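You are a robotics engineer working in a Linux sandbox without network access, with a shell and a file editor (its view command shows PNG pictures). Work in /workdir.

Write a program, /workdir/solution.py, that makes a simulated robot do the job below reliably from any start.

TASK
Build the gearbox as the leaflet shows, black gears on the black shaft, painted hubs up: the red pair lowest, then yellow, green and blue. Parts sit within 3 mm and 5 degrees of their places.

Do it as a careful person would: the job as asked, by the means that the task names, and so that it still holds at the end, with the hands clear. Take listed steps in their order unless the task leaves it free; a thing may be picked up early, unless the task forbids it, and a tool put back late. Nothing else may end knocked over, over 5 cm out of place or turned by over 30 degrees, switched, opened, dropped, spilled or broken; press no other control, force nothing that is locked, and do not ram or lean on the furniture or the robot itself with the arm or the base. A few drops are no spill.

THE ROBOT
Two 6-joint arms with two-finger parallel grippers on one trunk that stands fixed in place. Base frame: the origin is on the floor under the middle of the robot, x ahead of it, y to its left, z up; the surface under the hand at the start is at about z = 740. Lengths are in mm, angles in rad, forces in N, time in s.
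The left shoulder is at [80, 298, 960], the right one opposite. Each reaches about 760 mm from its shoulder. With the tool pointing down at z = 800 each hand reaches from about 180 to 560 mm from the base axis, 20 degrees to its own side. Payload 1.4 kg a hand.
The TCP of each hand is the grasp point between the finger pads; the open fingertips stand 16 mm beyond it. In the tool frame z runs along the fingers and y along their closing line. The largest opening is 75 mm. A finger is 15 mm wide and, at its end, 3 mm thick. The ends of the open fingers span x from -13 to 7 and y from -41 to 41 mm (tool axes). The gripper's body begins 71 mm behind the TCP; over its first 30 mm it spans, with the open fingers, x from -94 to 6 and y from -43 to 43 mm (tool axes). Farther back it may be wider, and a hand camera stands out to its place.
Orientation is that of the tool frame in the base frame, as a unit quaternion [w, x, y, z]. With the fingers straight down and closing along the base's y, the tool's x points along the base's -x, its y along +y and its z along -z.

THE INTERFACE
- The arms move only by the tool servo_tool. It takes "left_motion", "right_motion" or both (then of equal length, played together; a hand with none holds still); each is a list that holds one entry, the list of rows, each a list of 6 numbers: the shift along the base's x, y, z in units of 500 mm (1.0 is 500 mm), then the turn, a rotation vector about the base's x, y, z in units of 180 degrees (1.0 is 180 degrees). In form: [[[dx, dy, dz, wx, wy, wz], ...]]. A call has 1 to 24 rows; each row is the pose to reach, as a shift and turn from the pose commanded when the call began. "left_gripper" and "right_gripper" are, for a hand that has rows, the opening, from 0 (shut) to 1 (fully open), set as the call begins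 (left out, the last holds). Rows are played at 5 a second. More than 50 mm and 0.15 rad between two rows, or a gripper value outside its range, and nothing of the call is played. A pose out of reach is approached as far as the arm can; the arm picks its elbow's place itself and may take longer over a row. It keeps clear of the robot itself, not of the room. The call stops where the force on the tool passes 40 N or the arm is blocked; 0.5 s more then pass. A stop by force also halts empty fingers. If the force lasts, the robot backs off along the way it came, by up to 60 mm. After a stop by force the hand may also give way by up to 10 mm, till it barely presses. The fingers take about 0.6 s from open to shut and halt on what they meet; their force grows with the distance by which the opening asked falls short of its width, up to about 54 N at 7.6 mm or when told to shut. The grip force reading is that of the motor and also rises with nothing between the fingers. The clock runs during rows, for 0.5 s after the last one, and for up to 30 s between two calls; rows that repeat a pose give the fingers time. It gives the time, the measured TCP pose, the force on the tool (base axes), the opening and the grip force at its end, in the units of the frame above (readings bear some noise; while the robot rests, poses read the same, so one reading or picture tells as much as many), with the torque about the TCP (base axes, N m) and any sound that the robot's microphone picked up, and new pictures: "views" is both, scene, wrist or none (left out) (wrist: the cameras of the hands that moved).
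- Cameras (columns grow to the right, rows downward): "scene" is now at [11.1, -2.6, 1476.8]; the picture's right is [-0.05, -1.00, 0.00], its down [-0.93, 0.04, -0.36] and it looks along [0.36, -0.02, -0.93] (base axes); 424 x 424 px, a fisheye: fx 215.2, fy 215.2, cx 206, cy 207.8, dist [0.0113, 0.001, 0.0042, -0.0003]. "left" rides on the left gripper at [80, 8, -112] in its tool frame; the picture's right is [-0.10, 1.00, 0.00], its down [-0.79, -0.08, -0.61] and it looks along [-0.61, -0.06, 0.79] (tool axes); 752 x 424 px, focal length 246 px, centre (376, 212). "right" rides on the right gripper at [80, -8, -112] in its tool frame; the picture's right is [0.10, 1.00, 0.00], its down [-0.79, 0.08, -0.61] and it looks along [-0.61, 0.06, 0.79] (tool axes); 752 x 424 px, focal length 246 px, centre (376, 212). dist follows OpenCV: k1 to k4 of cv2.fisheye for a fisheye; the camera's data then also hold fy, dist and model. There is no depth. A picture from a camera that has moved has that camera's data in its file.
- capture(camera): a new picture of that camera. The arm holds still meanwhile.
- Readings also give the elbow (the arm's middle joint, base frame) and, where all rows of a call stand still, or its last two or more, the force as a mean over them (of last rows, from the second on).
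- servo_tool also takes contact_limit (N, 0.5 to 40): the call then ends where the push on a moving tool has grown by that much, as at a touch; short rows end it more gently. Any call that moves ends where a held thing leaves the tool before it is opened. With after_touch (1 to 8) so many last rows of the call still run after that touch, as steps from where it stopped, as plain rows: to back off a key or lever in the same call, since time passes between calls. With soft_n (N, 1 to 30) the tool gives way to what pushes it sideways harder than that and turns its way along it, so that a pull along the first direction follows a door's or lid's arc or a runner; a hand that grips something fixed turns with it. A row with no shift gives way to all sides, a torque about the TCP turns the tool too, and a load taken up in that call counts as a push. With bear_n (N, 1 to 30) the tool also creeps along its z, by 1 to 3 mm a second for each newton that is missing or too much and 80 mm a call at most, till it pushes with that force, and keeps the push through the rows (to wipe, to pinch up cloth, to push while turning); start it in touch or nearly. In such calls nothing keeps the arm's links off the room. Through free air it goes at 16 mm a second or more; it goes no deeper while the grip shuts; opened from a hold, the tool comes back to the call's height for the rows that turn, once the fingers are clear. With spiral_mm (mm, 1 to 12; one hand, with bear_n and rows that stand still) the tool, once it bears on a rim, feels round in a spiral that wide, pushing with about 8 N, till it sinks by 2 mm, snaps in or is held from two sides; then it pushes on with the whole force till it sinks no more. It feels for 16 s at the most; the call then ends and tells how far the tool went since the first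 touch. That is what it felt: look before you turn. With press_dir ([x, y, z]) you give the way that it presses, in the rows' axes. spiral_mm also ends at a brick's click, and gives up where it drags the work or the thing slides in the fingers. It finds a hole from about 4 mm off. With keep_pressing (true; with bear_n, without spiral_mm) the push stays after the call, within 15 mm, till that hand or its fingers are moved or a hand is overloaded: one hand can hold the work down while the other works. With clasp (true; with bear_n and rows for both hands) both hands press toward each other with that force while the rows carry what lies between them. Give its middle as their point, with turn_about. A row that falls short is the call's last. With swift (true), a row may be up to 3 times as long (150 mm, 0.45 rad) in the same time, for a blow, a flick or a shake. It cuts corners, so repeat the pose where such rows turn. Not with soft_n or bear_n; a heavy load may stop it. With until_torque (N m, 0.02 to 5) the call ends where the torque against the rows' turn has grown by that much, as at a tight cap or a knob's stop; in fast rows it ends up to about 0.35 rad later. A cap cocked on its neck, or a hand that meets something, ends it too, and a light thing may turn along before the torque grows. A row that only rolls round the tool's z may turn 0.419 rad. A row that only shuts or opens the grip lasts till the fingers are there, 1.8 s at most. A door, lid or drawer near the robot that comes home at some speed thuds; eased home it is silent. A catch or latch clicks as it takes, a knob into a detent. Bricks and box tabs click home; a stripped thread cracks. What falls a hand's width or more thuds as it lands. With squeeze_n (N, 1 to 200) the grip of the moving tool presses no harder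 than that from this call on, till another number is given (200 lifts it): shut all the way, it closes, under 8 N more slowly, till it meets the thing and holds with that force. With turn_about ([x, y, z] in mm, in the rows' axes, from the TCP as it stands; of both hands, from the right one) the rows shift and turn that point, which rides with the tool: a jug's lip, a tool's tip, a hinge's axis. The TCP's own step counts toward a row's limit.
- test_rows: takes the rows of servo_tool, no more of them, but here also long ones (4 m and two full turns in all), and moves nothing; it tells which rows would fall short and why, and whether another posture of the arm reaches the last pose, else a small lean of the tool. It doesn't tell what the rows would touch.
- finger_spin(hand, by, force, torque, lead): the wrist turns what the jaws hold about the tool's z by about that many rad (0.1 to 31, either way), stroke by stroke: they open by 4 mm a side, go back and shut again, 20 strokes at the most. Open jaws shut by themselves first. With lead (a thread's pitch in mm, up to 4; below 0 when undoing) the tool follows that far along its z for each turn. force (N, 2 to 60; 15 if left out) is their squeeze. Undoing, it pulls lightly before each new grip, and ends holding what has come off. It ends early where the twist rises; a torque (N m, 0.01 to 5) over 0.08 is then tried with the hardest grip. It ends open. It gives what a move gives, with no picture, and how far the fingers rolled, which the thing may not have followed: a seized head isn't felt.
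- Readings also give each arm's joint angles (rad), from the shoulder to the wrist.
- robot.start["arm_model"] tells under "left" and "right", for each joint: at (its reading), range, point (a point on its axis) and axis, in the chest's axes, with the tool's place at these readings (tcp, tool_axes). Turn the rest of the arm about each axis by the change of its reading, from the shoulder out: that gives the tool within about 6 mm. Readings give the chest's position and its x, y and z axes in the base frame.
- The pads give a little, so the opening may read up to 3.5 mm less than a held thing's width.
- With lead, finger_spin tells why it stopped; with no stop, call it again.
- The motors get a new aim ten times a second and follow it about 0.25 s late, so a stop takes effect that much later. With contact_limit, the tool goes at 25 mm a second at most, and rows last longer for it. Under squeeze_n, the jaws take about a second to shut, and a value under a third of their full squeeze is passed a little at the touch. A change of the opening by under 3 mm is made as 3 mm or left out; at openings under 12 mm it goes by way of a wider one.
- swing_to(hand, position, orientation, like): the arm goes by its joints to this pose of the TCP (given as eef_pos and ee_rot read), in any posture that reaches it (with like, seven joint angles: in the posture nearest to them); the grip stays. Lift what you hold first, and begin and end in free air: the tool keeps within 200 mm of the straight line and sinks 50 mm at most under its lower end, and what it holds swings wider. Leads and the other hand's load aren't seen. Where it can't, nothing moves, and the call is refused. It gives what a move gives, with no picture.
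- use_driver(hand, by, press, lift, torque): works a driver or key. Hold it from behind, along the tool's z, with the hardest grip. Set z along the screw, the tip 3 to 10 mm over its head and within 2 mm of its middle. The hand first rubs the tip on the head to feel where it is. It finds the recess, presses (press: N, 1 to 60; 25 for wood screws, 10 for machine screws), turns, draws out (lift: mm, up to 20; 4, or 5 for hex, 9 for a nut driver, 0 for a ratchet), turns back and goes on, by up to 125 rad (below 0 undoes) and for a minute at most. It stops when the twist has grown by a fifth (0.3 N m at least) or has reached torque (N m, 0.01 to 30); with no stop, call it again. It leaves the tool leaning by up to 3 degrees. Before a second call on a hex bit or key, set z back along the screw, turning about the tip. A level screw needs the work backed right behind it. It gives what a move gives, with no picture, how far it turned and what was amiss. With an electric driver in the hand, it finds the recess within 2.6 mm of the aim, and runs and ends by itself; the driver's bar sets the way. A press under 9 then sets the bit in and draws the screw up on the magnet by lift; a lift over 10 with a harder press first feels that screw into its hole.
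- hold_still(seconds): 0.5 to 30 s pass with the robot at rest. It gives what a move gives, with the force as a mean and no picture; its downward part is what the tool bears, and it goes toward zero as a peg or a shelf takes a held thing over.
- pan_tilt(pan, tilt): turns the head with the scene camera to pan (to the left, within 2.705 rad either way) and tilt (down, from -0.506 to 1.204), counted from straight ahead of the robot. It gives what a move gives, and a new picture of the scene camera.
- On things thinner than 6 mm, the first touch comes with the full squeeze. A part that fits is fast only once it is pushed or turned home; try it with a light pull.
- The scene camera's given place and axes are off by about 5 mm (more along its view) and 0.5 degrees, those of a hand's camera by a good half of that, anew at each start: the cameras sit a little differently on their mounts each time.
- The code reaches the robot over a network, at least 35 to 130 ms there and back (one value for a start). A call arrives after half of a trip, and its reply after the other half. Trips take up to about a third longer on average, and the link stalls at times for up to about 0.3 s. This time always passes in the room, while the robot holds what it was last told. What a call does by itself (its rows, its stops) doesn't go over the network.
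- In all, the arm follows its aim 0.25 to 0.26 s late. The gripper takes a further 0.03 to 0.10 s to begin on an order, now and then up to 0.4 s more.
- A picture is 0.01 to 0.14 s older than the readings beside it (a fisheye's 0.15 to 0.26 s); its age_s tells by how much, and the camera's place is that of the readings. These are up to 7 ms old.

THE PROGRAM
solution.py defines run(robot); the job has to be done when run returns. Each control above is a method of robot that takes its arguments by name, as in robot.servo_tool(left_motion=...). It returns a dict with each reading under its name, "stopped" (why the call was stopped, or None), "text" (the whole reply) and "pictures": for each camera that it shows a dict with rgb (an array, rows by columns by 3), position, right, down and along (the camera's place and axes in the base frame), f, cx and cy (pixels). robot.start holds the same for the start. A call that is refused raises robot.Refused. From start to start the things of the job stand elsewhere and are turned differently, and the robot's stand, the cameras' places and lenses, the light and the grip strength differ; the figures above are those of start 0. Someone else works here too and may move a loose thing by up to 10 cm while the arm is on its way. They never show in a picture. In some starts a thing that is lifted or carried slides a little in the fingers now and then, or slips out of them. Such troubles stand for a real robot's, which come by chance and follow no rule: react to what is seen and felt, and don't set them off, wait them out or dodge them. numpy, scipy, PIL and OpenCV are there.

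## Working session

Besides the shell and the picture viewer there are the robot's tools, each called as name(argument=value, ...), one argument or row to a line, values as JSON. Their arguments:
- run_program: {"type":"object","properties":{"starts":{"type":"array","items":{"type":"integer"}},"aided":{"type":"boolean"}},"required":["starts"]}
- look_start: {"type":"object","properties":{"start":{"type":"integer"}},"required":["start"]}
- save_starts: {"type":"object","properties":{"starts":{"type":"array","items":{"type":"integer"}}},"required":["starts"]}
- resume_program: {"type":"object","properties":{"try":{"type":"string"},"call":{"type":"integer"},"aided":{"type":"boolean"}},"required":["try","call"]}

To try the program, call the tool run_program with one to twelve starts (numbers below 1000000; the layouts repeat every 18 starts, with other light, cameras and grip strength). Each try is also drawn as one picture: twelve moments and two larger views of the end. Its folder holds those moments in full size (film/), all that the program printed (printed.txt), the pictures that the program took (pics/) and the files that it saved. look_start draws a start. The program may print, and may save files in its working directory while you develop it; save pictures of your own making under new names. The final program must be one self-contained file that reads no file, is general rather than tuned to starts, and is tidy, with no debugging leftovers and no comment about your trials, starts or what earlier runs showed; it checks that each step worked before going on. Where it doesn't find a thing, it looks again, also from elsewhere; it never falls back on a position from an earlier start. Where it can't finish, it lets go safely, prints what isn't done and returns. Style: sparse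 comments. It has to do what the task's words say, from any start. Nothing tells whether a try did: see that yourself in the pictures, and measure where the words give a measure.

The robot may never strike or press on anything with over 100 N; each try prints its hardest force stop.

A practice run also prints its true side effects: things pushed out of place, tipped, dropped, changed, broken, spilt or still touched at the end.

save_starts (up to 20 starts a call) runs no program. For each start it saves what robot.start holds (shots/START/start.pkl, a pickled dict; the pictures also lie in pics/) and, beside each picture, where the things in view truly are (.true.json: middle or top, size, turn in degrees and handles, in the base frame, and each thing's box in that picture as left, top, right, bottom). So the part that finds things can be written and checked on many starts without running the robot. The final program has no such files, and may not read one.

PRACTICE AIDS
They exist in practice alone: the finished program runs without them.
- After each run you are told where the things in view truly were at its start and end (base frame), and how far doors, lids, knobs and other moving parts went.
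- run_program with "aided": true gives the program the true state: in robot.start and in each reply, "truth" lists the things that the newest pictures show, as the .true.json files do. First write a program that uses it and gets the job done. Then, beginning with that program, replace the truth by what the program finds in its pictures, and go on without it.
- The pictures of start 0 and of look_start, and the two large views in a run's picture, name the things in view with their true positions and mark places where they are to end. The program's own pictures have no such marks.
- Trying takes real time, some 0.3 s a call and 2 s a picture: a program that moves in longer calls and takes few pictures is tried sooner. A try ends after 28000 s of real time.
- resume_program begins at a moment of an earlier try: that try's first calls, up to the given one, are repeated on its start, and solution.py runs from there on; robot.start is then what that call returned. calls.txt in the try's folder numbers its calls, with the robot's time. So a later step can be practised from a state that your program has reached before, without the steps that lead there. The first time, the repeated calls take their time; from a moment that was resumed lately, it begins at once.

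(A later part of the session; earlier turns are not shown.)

run_program(
  starts=[61005,5055,5108,5028,5124,5141,5115,5010,5033,5159,5143,5103],
)

```text
start 61005: the program ran to its end; ended at 1054 s after 471 calls; force stops 0; side effects: none; picture: runs/048_start61005/film.png
truly, at the start (base frame, mm): ball bearing middle [515.0, 299.0, 759.0], turned -179.0 degrees; main shaft middle [624.0, 210.0, 804.0], turned -90.0 degrees; thrust washer middle [624.0, 285.0, 763.0], turned -90.0 degrees; dowel pin middle [529.0, 250.0, 765.0], turned -44.0 degrees; ball bearing middle [505.0, -291.0, 759.0], turned 168.0 degrees; output shaft middle [624.0, -90.0, 801.0], turned -90.0 degrees; thrust washer middle [624.0, -165.0, 763.0], turned -90.0 degrees; smallest black gear middle [306.0, 303.0, 746.0], turned 93.0 degrees; largest silver gear middle [391.0, -40.0, 760.0], turned 51.0 degrees; small black gear middle [582.0, 229.0, 760.0], turned 73.0 degrees; large silver gear middle [517.0, -144.0, 760.0], turned 173.0 degrees; large black gear middle [347.0, 125.0, 760.0], turned -72.0 degrees; small silver gear middle [326.0, -148.0, 755.0], turned 171.0 degrees; largest black gear middle [406.0, 140.0, 760.0], turned 91.0 degrees; smallest silver gear middle [628.0, -229.0, 760.0], turned 2.0 degrees; shift drum middle [391.0, -228.0, 799.0], turned -23.0 degrees
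truly, at the end (base frame, mm): ball bearing middle [519.0, 81.0, 783.0], turned 139.0 degrees; main shaft middle [519.0, 81.0, 818.0], turned -110.0 degrees; dowel pin middle [519.0, 134.0, 846.0], turned -51.0 degrees; output shaft middle [519.0, 39.0, 815.0], turned -67.0 degrees; dowel pin middle [519.0, -14.0, 846.0], turned 33.0 degrees; smallest black gear middle [519.0, 81.0, 795.0], turned -74.0 degrees; largest silver gear middle [519.0, 39.0, 795.0], turned 84.0 degrees; small black gear middle [519.0, 81.0, 808.0], turned 23.0 degrees; large silver gear middle [519.0, 39.0, 808.0], turned -123.0 degrees; large black gear middle [519.0, 81.0, 821.0], turned -86.0 degrees; small silver gear middle [519.0, 39.0, 821.0], turned -139.0 degrees; largest black gear middle [519.0, 82.0, 834.0], turned 75.0 degrees; smallest silver gear middle [519.0, 39.0, 834.0], turned 22.0 degrees; shift drum middle [569.0, 60.0, 814.0], turned 6.0 degrees; end plate middle [541.0, 61.0, 851.0], turned -90.0 degrees
Setback: the ball bearing has moved
The gearbox is built.

start 5055: the program ran to its end; ended at 909 s after 412 calls; force stops 0; side effects: none; picture: runs/048_start5055/film.png
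truly, at the start (base frame, mm): ball bearing middle [560.0, 248.0, 759.0], turned -56.0 degrees; main shaft middle [624.0, 160.0, 804.0], turned -90.0 degrees; thrust washer middle [624.0, 235.0, 763.0], turned -90.0 degrees; dowel pin middle [434.0, 100.0, 765.0], turned 78.0 degrees; ball bearing middle [362.0, -13.0, 759.0], turned 121.0 degrees; thrust washer middle [624.0, -215.0, 763.0], turned -90.0 degrees; dowel pin middle [392.0, 31.0, 765.0], turned 103.0 degrees; smallest black gear middle [356.0, 280.0, 760.0], turned 133.0 degrees; largest silver gear middle [425.0, -325.0, 760.0], turned 137.0 degrees; small black gear middle [331.0, 183.0, 755.0], turned 93.0 degrees; large silver gear middle [549.0, -155.0, 760.0], turned -90.0 degrees; large black gear middle [374.0, 101.0, 760.0], turned 51.0 degrees; small silver gear middle [458.0, -199.0, 760.0], turned -164.0 degrees; largest black gear middle [433.0, 198.0, 760.0], turned 1.0 degrees; smallest silver gear middle [346.0, -256.0, 760.0], turned -169.0 degrees; shift drum middle [527.0, -310.0, 799.0], turned 165.0 degrees
truly, at the end (base frame, mm): main shaft middle [519.0, 31.0, 818.0], turned -114.0 degrees; dowel pin middle [519.0, 84.0, 846.0], turned 77.0 degrees; output shaft middle [519.0, -11.0, 815.0], turned -70.0 degrees; dowel pin middle [519.0, -64.0, 846.0], turned 92.0 degrees; largest silver gear middle [519.0, -11.0, 795.0], turned -150.0 degrees; small black gear middle [519.0, 31.0, 808.0], turned 43.0 degrees; large silver gear middle [519.0, -11.0, 808.0], turned -43.0 degrees; large black gear middle [519.0, 31.0, 821.0], turned 29.0 degrees; small silver gear middle [519.0, -11.0, 821.0], turned -122.0 degrees; largest black gear middle [519.0, 31.0, 834.0], turned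 -25.0 degrees; smallest silver gear middle [519.0, -11.0, 834.0], turned -127.0 degrees; shift drum middle [569.0, 10.0, 814.0], turned -141.0 degrees; end plate middle [541.0, 9.0, 851.0], turned -90.0 degrees
Setback: the black shaft has slid in the fingers
Setback: stopped in row 7 (left hand): the held thing left the tool
The gearbox is built.

start 5108: the program ran to its end; ended at 1035 s after 484 calls; force stops 0; side effects: none; picture: runs/048_start5108/film.png
truly, at the start (base frame, mm): ball bearing middle [516.0, 281.0, 759.0], turned -9.0 degrees; main shaft middle [624.0, 160.0, 804.0], turned -90.0 degrees; thrust washer middle [624.0, 235.0, 763.0], turned -90.0 degrees; dowel pin middle [441.0, 174.0, 765.0], turned -54.0 degrees; ball bearing middle [352.0, -103.0, 759.0], turned -33.0 degrees; output shaft middle [624.0, -140.0, 801.0], turned -90.0 degrees; thrust washer middle [624.0, -215.0, 763.0], turned -90.0 degrees; dowel pin middle [386.0, -174.0, 765.0], turned -145.0 degrees; smallest black gear middle [394.0, 277.0, 760.0], turned 120.0 degrees; largest silver gear middle [324.0, -197.0, 756.0], turned 127.0 degrees; small black gear middle [346.0, 216.0, 760.0], turned 104.0 degrees; large silver gear middle [351.0, -22.0, 760.0], turned 171.0 degrees; large black gear middle [543.0, 207.0, 760.0], turned -165.0 degrees; small silver gear middle [479.0, -340.0, 760.0], turned -155.0 degrees; largest black gear middle [340.0, 129.0, 760.0], turned 66.0 degrees; smallest silver gear middle [436.0, -265.0, 760.0], turned -37.0 degrees
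truly, at the end (base frame, mm): main shaft middle [519.0, 31.0, 818.0], turned -110.0 degrees; dowel pin middle [519.0, 84.0, 846.0], turned -59.0 degrees; output shaft middle [519.0, -11.0, 815.0], turned -113.0 degrees; dowel pin middle [519.0, -64.0, 846.0], turned -131.0 degrees; largest silver gear middle [519.0, -11.0, 795.0], turned -167.0 degrees; large silver gear middle [519.0, -11.0, 808.0], turned -166.0 degrees; large black gear middle [519.0, 31.0, 821.0], turned 158.0 degrees; small silver gear middle [519.0, -11.0, 821.0], turned -102.0 degrees; largest black gear middle [519.0, 31.0, 834.0], turned 53.0 degrees; smallest silver gear middle [519.0, -11.0, 834.0], turned 17.0 degrees; shift drum middle [569.0, 10.0, 814.0], turned -167.0 degrees; end plate middle [540.0, 10.0, 851.0], turned -90.0 degrees
Setback: stopped in row 6 (left hand): the held thing left the tool
Setback: stopped in row 5 (right hand): the held thing left the tool
Setback: stopped in row 5 (right hand): the held thing left the tool
Setback: stopped in row 6 (right hand): the held thing left the tool
Setback: stopped in row 5 (left hand): the held thing left the tool
Setback: stopped in row 5 (right hand): the held thing left the tool
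The gearbox is built.

start 5028: the program ran to its end; ended at 1344 s after 599 calls; force stops 1, the hardest at 43 N; side effects: none; picture: runs/048_start5028/film.png
truly, at the start (base frame, mm): ball bearing middle [540.0, 303.0, 759.0], turned -39.0 degrees; main shaft middle [624.0, 210.0, 804.0], turned -90.0 degrees; thrust washer middle [624.0, 285.0, 763.0], turned -90.0 degrees; dowel pin middle [420.0, 187.0, 765.0], turned -110.0 degrees; ball bearing middle [482.0, -284.0, 759.0], turned 64.0 degrees; output shaft middle [624.0, -90.0, 801.0], turned -90.0 degrees; thrust washer middle [624.0, -165.0, 763.0], turned -90.0 degrees; smallest black gear middle [589.0, 458.0, 760.0], turned -124.0 degrees; largest silver gear middle [412.0, -110.0, 760.0], turned -25.0 degrees; small black gear middle [343.0, 185.0, 760.0], turned -110.0 degrees; large silver gear middle [384.0, 19.0, 760.0], turned 68.0 degrees; large black gear middle [553.0, 216.0, 760.0], turned -5.0 degrees; small silver gear middle [594.0, -330.0, 760.0], turned -69.0 degrees; largest black gear middle [332.0, 261.0, 757.0], turned -115.0 degrees; smallest silver gear middle [330.0, -218.0, 756.0], turned -151.0 degrees; shift drum middle [489.0, -107.0, 799.0], turned -171.0 degrees
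truly, at the end (base frame, mm): main shaft middle [518.0, 81.0, 818.0], turned -100.0 degrees; dowel pin middle [518.0, -14.0, 846.0], turned -109.0 degrees; output shaft middle [518.0, 39.0, 815.0], turned -71.0 degrees; dowel pin middle [519.0, 134.0, 846.0], turned -147.0 degrees; largest silver gear middle [518.0, 39.0, 795.0], turned 7.0 degrees; small black gear middle [518.0, 80.0, 808.0], turned -146.0 degrees; large silver gear middle [518.0, 39.0, 808.0], turned 85.0 degrees; large black gear middle [518.0, 80.0, 821.0], turned -45.0 degrees; small silver gear middle [518.0, 38.0, 821.0], turned -21.0 degrees; largest black gear middle [518.0, 80.0, 834.0], turned -176.0 degrees; smallest silver gear middle [519.0, 39.0, 834.0], turned -100.0 degrees; shift drum middle [568.0, 59.0, 814.0], turned 36.0 degrees; end plate middle [539.0, 60.0, 851.0], turned -90.0 degrees
Setback: stopped in row 6 (right hand): the held thing left the tool
Setback: stopped in row 5 (left hand): the held thing left the tool
Setback: stopped in row 6 (left hand): the held thing left the tool
Setback: stopped in row 6 (left hand): the held thing left the tool
Setback: stopped in row 5 (left hand): the held thing left the tool
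Setback: the dowel pin is not where it was seen
Setback: the dowel pin has moved
The gearbox is built.

start 5124: the program ran to its end; ended at 887 s after 395 calls; force stops 0; side effects: none; picture: runs/048_start5124/film.png
truly, at the start (base frame, mm): ball bearing middle [358.0, 46.0, 759.0], turned 48.0 degrees; main shaft middle [624.0, 60.0, 804.0], turned -90.0 degrees; thrust washer middle [624.0, 135.0, 763.0], turned -90.0 degrees; dowel pin middle [433.0, 170.0, 765.0], turned -71.0 degrees; ball bearing middle [519.0, -343.0, 759.0], turned -150.0 degrees; output shaft middle [624.0, -240.0, 801.0], turned -90.0 degrees; thrust washer middle [624.0, -315.0, 763.0], turned -90.0 degrees; dowel pin middle [643.0, -360.0, 765.0], turned -86.0 degrees; smallest black gear middle [639.0, 269.0, 760.0], turned 118.0 degrees; largest silver gear middle [328.0, -270.0, 757.0], turned 65.0 degrees; small black gear middle [424.0, 130.0, 760.0], turned 58.0 degrees; large silver gear middle [454.0, -439.0, 760.0], turned 23.0 degrees; large black gear middle [403.0, -21.0, 760.0], turned -125.0 degrees; small silver gear middle [334.0, -372.0, 758.0], turned -79.0 degrees; largest black gear middle [543.0, 94.0, 760.0], turned -124.0 degrees; smallest silver gear middle [350.0, -89.0, 760.0], turned -112.0 degrees
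truly, at the end (base frame, mm): ball bearing middle [519.0, -69.0, 783.0], turned -78.0 degrees; main shaft middle [519.0, -69.0, 818.0], turned -110.0 degrees; thrust washer middle [519.0, -69.0, 842.0], turned -110.0 degrees; output shaft middle [519.0, -111.0, 815.0], turned -70.0 degrees; thrust washer middle [519.0, -111.0, 842.0], turned -70.0 degrees; dowel pin middle [519.0, -164.0, 846.0], turned -71.0 degrees; smallest black gear middle [519.0, -69.0, 795.0], turned 124.0 degrees; largest silver gear middle [519.0, -111.0, 795.0], turned 138.0 degrees; small black gear middle [519.0, -69.0, 808.0], turned 93.0 degrees; large silver gear middle [519.0, -111.0, 808.0], turned 112.0 degrees; large black gear middle [519.0, -69.0, 821.0], turned -116.0 degrees; small silver gear middle [518.0, -111.0, 821.0], turned -17.0 degrees; largest black gear middle [519.0, -69.0, 834.0], turned -139.0 degrees; smallest silver gear middle [518.0, -111.0, 834.0], turned -84.0 degrees; shift drum middle [569.0, -90.0, 814.0], turned 38.0 degrees; end plate middle [540.0, -90.0, 851.0], turned -90.0 degrees
The gearbox is built.

start 5141: the program ran to its end; ended at 1064 s after 484 calls; force stops 0; side effects: none; picture: runs/048_start5141/film.png
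truly, at the start (base frame, mm): ball bearing middle [551.0, 193.0, 759.0], turned -103.0 degrees; main shaft middle [624.0, 110.0, 804.0], turned -90.0 degrees; dowel pin middle [558.0, 148.0, 765.0], turned 84.0 degrees; ball bearing middle [334.0, -241.0, 756.0], turned 60.0 degrees; output shaft middle [624.0, -190.0, 801.0], turned -90.0 degrees; dowel pin middle [582.0, -435.0, 765.0], turned 156.0 degrees; smallest black gear middle [371.0, 173.0, 760.0], turned -164.0 degrees; largest silver gear middle [331.0, -326.0, 758.0], turned -127.0 degrees; small black gear middle [470.0, 241.0, 760.0], turned -94.0 degrees; large silver gear middle [331.0, -146.0, 757.0], turned -27.0 degrees; large black gear middle [605.0, 361.0, 760.0], turned 100.0 degrees; small silver gear middle [637.0, -429.0, 760.0], turned -172.0 degrees; largest black gear middle [459.0, 183.0, 760.0], turned -120.0 degrees; smallest silver gear middle [473.0, -384.0, 760.0], turned 83.0 degrees; shift drum middle [541.0, -392.0, 799.0], turned 25.0 degrees; end plate middle [459.0, 311.0, 770.0], turned 0.0 degrees
truly, at the end (base frame, mm): ball bearing middle [520.0, -19.0, 783.0], turned -144.0 degrees; output shaft middle [519.0, -61.0, 815.0], turned -70.0 degrees; dowel pin middle [519.0, -114.0, 846.0], turned -173.0 degrees; smallest black gear middle [520.0, -19.0, 795.0], turned 162.0 degrees; largest silver gear middle [519.0, -61.0, 795.0], turned -70.0 degrees; small black gear middle [520.0, -19.0, 808.0], turned -94.0 degrees; large silver gear middle [519.0, -61.0, 808.0], turned 10.0 degrees; large black gear middle [520.0, -19.0, 821.0], turned 39.0 degrees; small silver gear middle [519.0, -61.0, 821.0], turned -121.0 degrees; largest black gear middle [520.0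, -19.0, 834.0], turned -140.0 degrees; smallest silver gear middle [519.0, -61.0, 834.0], turned 147.0 degrees; shift drum middle [569.0, -40.0, 814.0], turned 88.0 degrees; end plate middle [540.0, -40.0, 851.0], turned -90.0 degrees
Setback: stopped in row 7 (left hand): the held thing left the tool
Setback: the black gear with the red hub has moved
Setback: stopped in row 6 (right hand): the held thing left the tool
Setback: stopped in row 6 (right hand): the held thing left the tool
Setback: stopped in row 4 (left hand): the held thing left the tool
The gearbox is built.

start 5115: the program ran to its end; ended at 1017 s after 460 calls; force stops 0; side effects: none; picture: runs/048_start5115/film.png
truly, at the start (base frame, mm): ball bearing middle [515.0, 299.0, 759.0], turned -179.0 degrees; main shaft middle [624.0, 210.0, 804.0], turned -90.0 degrees; thrust washer middle [624.0, 285.0, 763.0], turned -90.0 degrees; dowel pin middle [529.0, 250.0, 765.0], turned -44.0 degrees; ball bearing middle [505.0, -291.0, 759.0], turned 168.0 degrees; output shaft middle [624.0, -90.0, 801.0], turned -90.0 degrees; smallest black gear middle [306.0, 303.0, 746.0], turned 93.0 degrees; largest silver gear middle [391.0, -40.0, 760.0], turned 51.0 degrees; small black gear middle [582.0, 229.0, 760.0], turned 73.0 degrees; large silver gear middle [517.0, -144.0, 760.0], turned 173.0 degrees; large black gear middle [347.0, 125.0, 760.0], turned -72.0 degrees; small silver gear middle [326.0, -148.0, 755.0], turned 171.0 degrees; largest black gear middle [406.0, 140.0, 760.0], turned 91.0 degrees; smallest silver gear middle [628.0, -229.0, 760.0], turned 2.0 degrees; shift drum middle [391.0, -228.0, 799.0], turned -23.0 degrees; end plate middle [459.0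, 411.0, 770.0], turned 0.0 degrees
truly, at the end (base frame, mm): main shaft middle [519.0, 81.0, 818.0], turned -110.0 degrees; dowel pin middle [519.0, 134.0, 846.0], turned -53.0 degrees; output shaft middle [519.0, 39.0, 815.0], turned -70.0 degrees; dowel pin middle [519.0, -14.0, 846.0], turned 38.0 degrees; smallest black gear middle [519.0, 81.0, 795.0], turned -88.0 degrees; largest silver gear middle [519.0, 39.0, 795.0], turned 84.0 degrees; small black gear middle [519.0, 81.0, 808.0], turned 21.0 degrees; large silver gear middle [519.0, 39.0, 808.0], turned -127.0 degrees; large black gear middle [520.0, 81.0, 821.0], turned -85.0 degrees; small silver gear middle [519.0, 39.0, 821.0], turned -169.0 degrees; largest black gear middle [520.0, 81.0, 834.0], turned 73.0 degrees; smallest silver gear middle [519.0, 39.0, 834.0], turned 26.0 degrees; shift drum middle [569.0, 60.0, 814.0], turned 10.0 degrees; end plate middle [541.0, 60.0, 851.0], turned -90.0 degrees
The gearbox is built.

start 5010: the program ran to its end; ended at 1199 s after 550 calls; force stops 0; side effects: none; picture: runs/048_start5010/film.png
truly, at the start (base frame, mm): ball bearing middle [540.0, 303.0, 759.0], turned -39.0 degrees; main shaft middle [624.0, 210.0, 804.0], turned -90.0 degrees; thrust washer middle [624.0, 285.0, 763.0], turned -90.0 degrees; dowel pin middle [420.0, 187.0, 765.0], turned -110.0 degrees; ball bearing middle [482.0, -284.0, 759.0], turned 64.0 degrees; output shaft middle [624.0, -90.0, 801.0], turned -90.0 degrees; thrust washer middle [624.0, -165.0, 763.0], turned -90.0 degrees; smallest black gear middle [589.0, 458.0, 760.0], turned -124.0 degrees; largest silver gear middle [412.0, -110.0, 760.0], turned -25.0 degrees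; small black gear middle [343.0, 185.0, 760.0], turned -110.0 degrees; large silver gear middle [384.0, 19.0, 760.0], turned 68.0 degrees; large black gear middle [553.0, 216.0, 760.0], turned -5.0 degrees; small silver gear middle [594.0, -330.0, 760.0], turned -69.0 degrees; largest black gear middle [332.0, 261.0, 757.0], turned -115.0 degrees; smallest silver gear middle [330.0, -218.0, 756.0], turned -151.0 degrees; shift drum middle [489.0, -107.0, 799.0], turned -171.0 degrees
truly, at the end (base frame, mm): main shaft middle [519.0, 81.0, 818.0], turned 56.0 degrees; dowel pin middle [519.0, 134.0, 846.0], turned -114.0 degrees; output shaft middle [519.0, 39.0, 815.0], turned -64.0 degrees; dowel pin middle [520.0, -14.0, 846.0], turned -157.0 degrees; largest silver gear middle [520.0, 40.0, 795.0], turned 4.0 degrees; small black gear middle [519.0, 81.0, 808.0], turned -151.0 degrees; large silver gear middle [519.0, 39.0, 808.0], turned 80.0 degrees; large black gear middle [519.0, 81.0, 821.0], turned -56.0 degrees; small silver gear middle [520.0, 39.0, 821.0], turned -16.0 degrees; largest black gear middle [520.0, 81.0, 834.0], turned -136.0 degrees; smallest silver gear middle [520.0, 39.0, 834.0], turned -133.0 degrees; shift drum middle [570.0, 60.0, 814.0], turned -139.0 degrees; end plate middle [541.0, 60.0, 851.0], turned -90.0 degrees
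Setback: stopped in row 6 (left hand): the held thing left the tool
Setback: stopped in row 5 (left hand): the held thing left the tool
Setback: the black shaft has moved
Setback: no black shaft can be taken
The gearbox is built.

start 5033: the program ran to its end; ended at 983 s after 441 calls; force stops 0; side effects: none; picture: runs/048_start5033/film.png
truly, at the start (base frame, mm): ball bearing middle [551.0, 193.0, 759.0], turned -103.0 degrees; main shaft middle [624.0, 110.0, 804.0], turned -90.0 degrees; thrust washer middle [624.0, 185.0, 763.0], turned -90.0 degrees; dowel pin middle [558.0, 148.0, 765.0], turned 84.0 degrees; ball bearing middle [334.0, -241.0, 756.0], turned 60.0 degrees; output shaft middle [624.0, -190.0, 801.0], turned -90.0 degrees; thrust washer middle [624.0, -265.0, 763.0], turned -90.0 degrees; dowel pin middle [582.0, -435.0, 765.0], turned 156.0 degrees; smallest black gear middle [371.0, 173.0, 760.0], turned -164.0 degrees; largest silver gear middle [331.0, -326.0, 758.0], turned -127.0 degrees; small black gear middle [470.0, 241.0, 760.0], turned -94.0 degrees; large silver gear middle [331.0, -146.0, 757.0], turned -27.0 degrees; large black gear middle [605.0, 361.0, 760.0], turned 100.0 degrees; small silver gear middle [637.0, -429.0, 760.0], turned -172.0 degrees; largest black gear middle [459.0, 183.0, 760.0], turned -120.0 degrees; smallest silver gear middle [473.0, -384.0, 760.0], turned 83.0 degrees
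truly, at the end (base frame, mm): ball bearing middle [519.0, -19.0, 783.0], turned -142.0 degrees; main shaft middle [519.0, -19.0, 818.0], turned -110.0 degrees; dowel pin middle [519.0, 34.0, 846.0], turned 69.0 degrees; output shaft middle [519.0, -61.0, 815.0], turned -70.0 degrees; dowel pin middle [519.0, -114.0, 846.0], turned -166.0 degrees; smallest black gear middle [519.0, -19.0, 795.0], turned 132.0 degrees; largest silver gear middle [519.0, -61.0, 795.0], turned -70.0 degrees; small black gear middle [519.0, -19.0, 808.0], turned -89.0 degrees; large silver gear middle [519.0, -61.0, 808.0], turned 11.0 degrees; large black gear middle [519.0, -19.0, 821.0], turned 43.0 degrees; small silver gear middle [519.0, -61.0, 821.0], turned -124.0 degrees; largest black gear middle [519.0, -19.0, 834.0], turned -138.0 degrees; smallest silver gear middle [519.0, -61.0, 834.0], turned 140.0 degrees; shift drum middle [569.0, -40.0, 814.0], turned 88.0 degrees; end plate middle [540.0, -40.0, 851.0], turned -90.0 degrees
Setback: stopped in row 6 (left hand): the held thing left the tool
The gearbox is built.

start 5159: the program ran to its end; ended at 922 s after 420 calls; force stops 0; side effects: none; picture: runs/048_start5159/film.png
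truly, at the start (base frame, mm): ball bearing middle [551.0, 193.0, 759.0], turned -103.0 degrees; main shaft middle [624.0, 110.0, 804.0], turned -90.0 degrees; dowel pin middle [558.0, 148.0, 765.0], turned 84.0 degrees; ball bearing middle [334.0, -241.0, 756.0], turned 60.0 degrees; output shaft middle [624.0, -190.0, 801.0], turned -90.0 degrees; thrust washer middle [624.0, -265.0, 763.0], turned -90.0 degrees; dowel pin middle [582.0, -435.0, 765.0], turned 156.0 degrees; smallest black gear middle [371.0, 173.0, 760.0], turned -164.0 degrees; largest silver gear middle [331.0, -326.0, 758.0], turned -127.0 degrees; small black gear middle [470.0, 241.0, 760.0], turned -94.0 degrees; large silver gear middle [331.0, -146.0, 757.0], turned -27.0 degrees; large black gear middle [605.0, 361.0, 760.0], turned 100.0 degrees; small silver gear middle [637.0, -429.0, 760.0], turned -172.0 degrees; largest black gear middle [459.0, 183.0, 760.0], turned -120.0 degrees; smallest silver gear middle [473.0, -384.0, 760.0], turned 83.0 degrees; shift drum middle [541.0, -392.0, 799.0], turned 25.0 degrees
truly, at the end (base frame, mm): ball bearing middle [519.0, -19.0, 783.0], turned -134.0 degrees; main shaft middle [519.0, -19.0, 818.0], turned -110.0 degrees; dowel pin middle [519.0, 34.0, 846.0], turned 70.0 degrees; output shaft middle [519.0, -61.0, 815.0], turned -70.0 degrees; dowel pin middle [519.0, -114.0, 846.0], turned -171.0 degrees; smallest black gear middle [520.0, -19.0, 795.0], turned 139.0 degrees; largest silver gear middle [519.0, -61.0, 795.0], turned -72.0 degrees; small black gear middle [520.0, -19.0, 808.0], turned -93.0 degrees; large silver gear middle [519.0, -61.0, 808.0], turned 6.0 degrees; large black gear middle [520.0, -19.0, 821.0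], turned 41.0 degrees; small silver gear middle [519.0, -61.0, 821.0], turned -128.0 degrees; largest black gear middle [520.0, -19.0, 834.0], turned -143.0 degrees; smallest silver gear middle [519.0, -61.0, 834.0], turned 144.0 degrees; shift drum middle [569.0, -40.0, 814.0], turned 81.0 degrees; end plate middle [541.0, -40.0, 851.0], turned -90.0 degrees
The gearbox is built.

start 5143: the program ran to its end; ended at 855 s after 383 calls; force stops 0; side effects: none; picture: runs/048_start5143/film.png
truly, at the start (base frame, mm): ball bearing middle [521.0, 94.0, 759.0], turned -28.0 degrees; main shaft middle [624.0, 60.0, 804.0], turned -90.0 degrees; dowel pin middle [377.0, 21.0, 765.0], turned -159.0 degrees; ball bearing middle [462.0, -241.0, 759.0], turned 30.0 degrees; output shaft middle [624.0, -240.0, 801.0], turned -90.0 degrees; thrust washer middle [624.0, -315.0, 763.0], turned -90.0 degrees; dowel pin middle [480.0, -450.0, 765.0], turned 8.0 degrees; smallest black gear middle [572.0, 103.0, 760.0], turned 10.0 degrees; largest silver gear middle [538.0, -432.0, 760.0], turned 164.0 degrees; small black gear middle [640.0, 216.0, 760.0], turned -88.0 degrees; large silver gear middle [404.0, -80.0, 760.0], turned 147.0 degrees; large black gear middle [458.0, 57.0, 760.0], turned 12.0 degrees; small silver gear middle [531.0, -230.0, 760.0], turned -176.0 degrees; largest black gear middle [332.0, 165.0, 757.0], turned -66.0 degrees; smallest silver gear middle [444.0, -323.0, 760.0], turned 114.0 degrees; shift drum middle [354.0, -337.0, 799.0], turned -76.0 degrees
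truly, at the end (base frame, mm): ball bearing middle [520.0, -69.0, 783.0], turned -37.0 degrees; main shaft middle [519.0, -69.0, 818.0], turned -110.0 degrees; thrust washer middle [520.0, -69.0, 842.0], turned -112.0 degrees; output shaft middle [519.0, -111.0, 815.0], turned -81.0 degrees; thrust washer middle [519.0, -111.0, 842.0], turned -70.0 degrees; dowel pin middle [519.0, -164.0, 846.0], turned 45.0 degrees; smallest black gear middle [520.0, -69.0, 795.0], turned 12.0 degrees; largest silver gear middle [519.0, -110.0, 795.0], turned -112.0 degrees; small black gear middle [520.0, -69.0, 808.0], turned -108.0 degrees; large silver gear middle [519.0, -111.0, 808.0], turned -177.0 degrees; large black gear middle [520.0, -69.0, 821.0], turned 21.0 degrees; small silver gear middle [519.0, -111.0, 821.0], turned -58.0 degrees; largest black gear middle [520.0, -69.0, 834.0], turned -16.0 degrees; smallest silver gear middle [519.0, -111.0, 834.0], turned 167.0 degrees; shift drum middle [569.0, -90.0, 814.0], turned -56.0 degrees; end plate middle [540.0, -90.0, 851.0], turned -90.0 degrees
The gearbox is built.

start 5103: the program ran to its end; ended at 931 s after 421 calls; force stops 0; side effects: none; picture: runs/048_start5103/film.png
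truly, at the start (base frame, mm): ball bearing middle [415.0, 136.0, 759.0], turned 14.0 degrees; main shaft middle [624.0, 110.0, 804.0], turned -90.0 degrees; dowel pin middle [475.0, 139.0, 765.0], turned -99.0 degrees; ball bearing middle [395.0, -376.0, 759.0], turned -1.0 degrees; output shaft middle [624.0, -190.0, 801.0], turned -90.0 degrees; thrust washer middle [624.0, -265.0, 763.0], turned -90.0 degrees; dowel pin middle [400.0, -72.0, 765.0], turned -159.0 degrees; smallest black gear middle [302.0, 192.0, 746.0], turned 88.0 degrees; largest silver gear middle [580.0, -434.0, 760.0], turned -148.0 degrees; small black gear middle [347.0, 28.0, 760.0], turned -15.0 degrees; large silver gear middle [402.0, -208.0, 760.0], turned 168.0 degrees; large black gear middle [601.0, 293.0, 760.0], turned -18.0 degrees; small silver gear middle [564.0, -230.0, 760.0], turned -138.0 degrees; largest black gear middle [572.0, 217.0, 760.0], turned 20.0 degrees; smallest silver gear middle [659.0, -77.0, 760.0], turned -7.0 degrees; shift drum middle [490.0, -381.0, 799.0], turned 66.0 degrees
truly, at the end (base frame, mm): ball bearing middle [519.0, -19.0, 783.0], turned -132.0 degrees; main shaft middle [519.0, -19.0, 818.0], turned -112.0 degrees; dowel pin middle [519.0, 33.0, 846.0], turned -107.0 degrees; output shaft middle [519.0, -61.0, 815.0], turned -69.0 degrees; dowel pin middle [519.0, -114.0, 846.0], turned -163.0 degrees; smallest black gear middle [520.0, -19.0, 795.0], turned -102.0 degrees; largest silver gear middle [519.0, -61.0, 795.0], turned -68.0 degrees; small black gear middle [519.0, -19.0, 808.0], turned -30.0 degrees; large silver gear middle [519.0, -61.0, 808.0], turned -138.0 degrees; large black gear middle [519.0, -19.0, 821.0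], turned -70.0 degrees; small silver gear middle [519.0, -61.0, 821.0], turned -90.0 degrees; largest black gear middle [519.0, -19.0, 834.0], turned -10.0 degrees; smallest silver gear middle [519.0, -61.0, 834.0], turned 7.0 degrees; shift drum middle [569.0, -40.0, 815.0], turned 120.0 degrees; end plate middle [540.0, -41.0, 851.0], turned -90.0 degrees
The gearbox is built.
```

```bash
cd /workdir && cp solution.py tmp/final_v4.py && cat tmp/ends.py tmp/hubs.py && python3 tmp/ends.py 048 && cp tmp/a.png tmp/b.png && python3 tmp/hubs.py 048; grep -n -i "force\|passed" runs/048_start5028/calls.txt | head; sed -n 1,5p runs/048_start5028/calls.txt | cut -c1-250
```

```text
import sys,glob,os,cv2,numpy as np
ims=[]
for r in sorted(glob.glob(f'/workdir/runs/{sys.argv[1]}_*')):
    F=sorted((f for f in glob.glob(r+'/pics/*.png') if 'scene' not in f),key=lambda f:int(os.path.basename(f).split('_')[0]))
    row=[]
    for f in (F[-2],F[-1]):
        im=cv2.imread(f)[::-1,::-1][124:424,226:526]; im=(255*(im/255)**.7).astype(np.uint8).copy()
        cv2.putText(im,r.split('start')[1],(4,16),0,.6,(0,255,255),2); row.append(im)
    ims.append(np.vstack(row))
while len(ims)%5: ims.append(ims[0]*0)
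cv2.imwrite('/workdir/tmp/a.png',np.vstack([np.hstack(ims[i:i+5]) for i in range(0,len(ims),5)]))
# last picture of every visit to the housing, per run
import sys,glob,os,cv2,json,re,numpy as np
HY={0:60,1:-90,2:10,3:60,4:10,5:-40,6:60,7:-40,8:60,9:-40,10:-140,11:-40}
rows=[]
for r in sorted(glob.glob(f'/workdir/runs/{sys.argv[1]}_*')):
    F=sorted((f for f in glob.glob(r+'/pics/*.png') if 'scene' not in f),key=lambda f:int(os.path.basename(f).split('_')[0]))
    J=[json.load(open(f[:-3]+'json')) for f in F]
    tcp=np.array([np.array(j['position'])+137*np.array(j['along'])+2*np.array(j['down']) for j in J])
    c=tcp[-1]-[31,0,0]
    near=(np.abs(tcp[:,0]-c[0])<22)&(np.abs(tcp[:,1]-c[1])<40)&(tcp[:,2]<935)
    K=[k for k in range(1,len(F)-1) if near[k] and near[k-1] and not near[k+1]]
    row=[]
    for k in K[4:14]:
        j=J[k]; p=np.array([tcp[k][0],tcp[k][1],800+3.5*len(row)])-j['position']
        u=p@j['right']/(p@j['along'])*j['f']+376; v=p@j['down']/(p@j['along'])*j['f']+212
        im=cv2.getRectSubPix(cv2.imread(F[k]),(130,130),(float(u),float(v)))[::-1,::-1]
        row.append((255*(im/255)**.7).astype(np.uint8).copy())
    while len(row)<10: row.append(np.zeros((130,130,3),np.uint8))
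    row=np.hstack(row); cv2.putText(row,r.split('start')[1]+f' {len(K)}',(4,16),0,.6,(0,255,255),2); rows.append(row)
cv2.imwrite('/workdir/tmp/a.png',np.vstack(rows))
1 2.4 s servo_tool
2 4.6 s servo_tool
3 5.8 s pan_tilt
4 10.5 s servo_tool
5 13.1 s servo_tool
```

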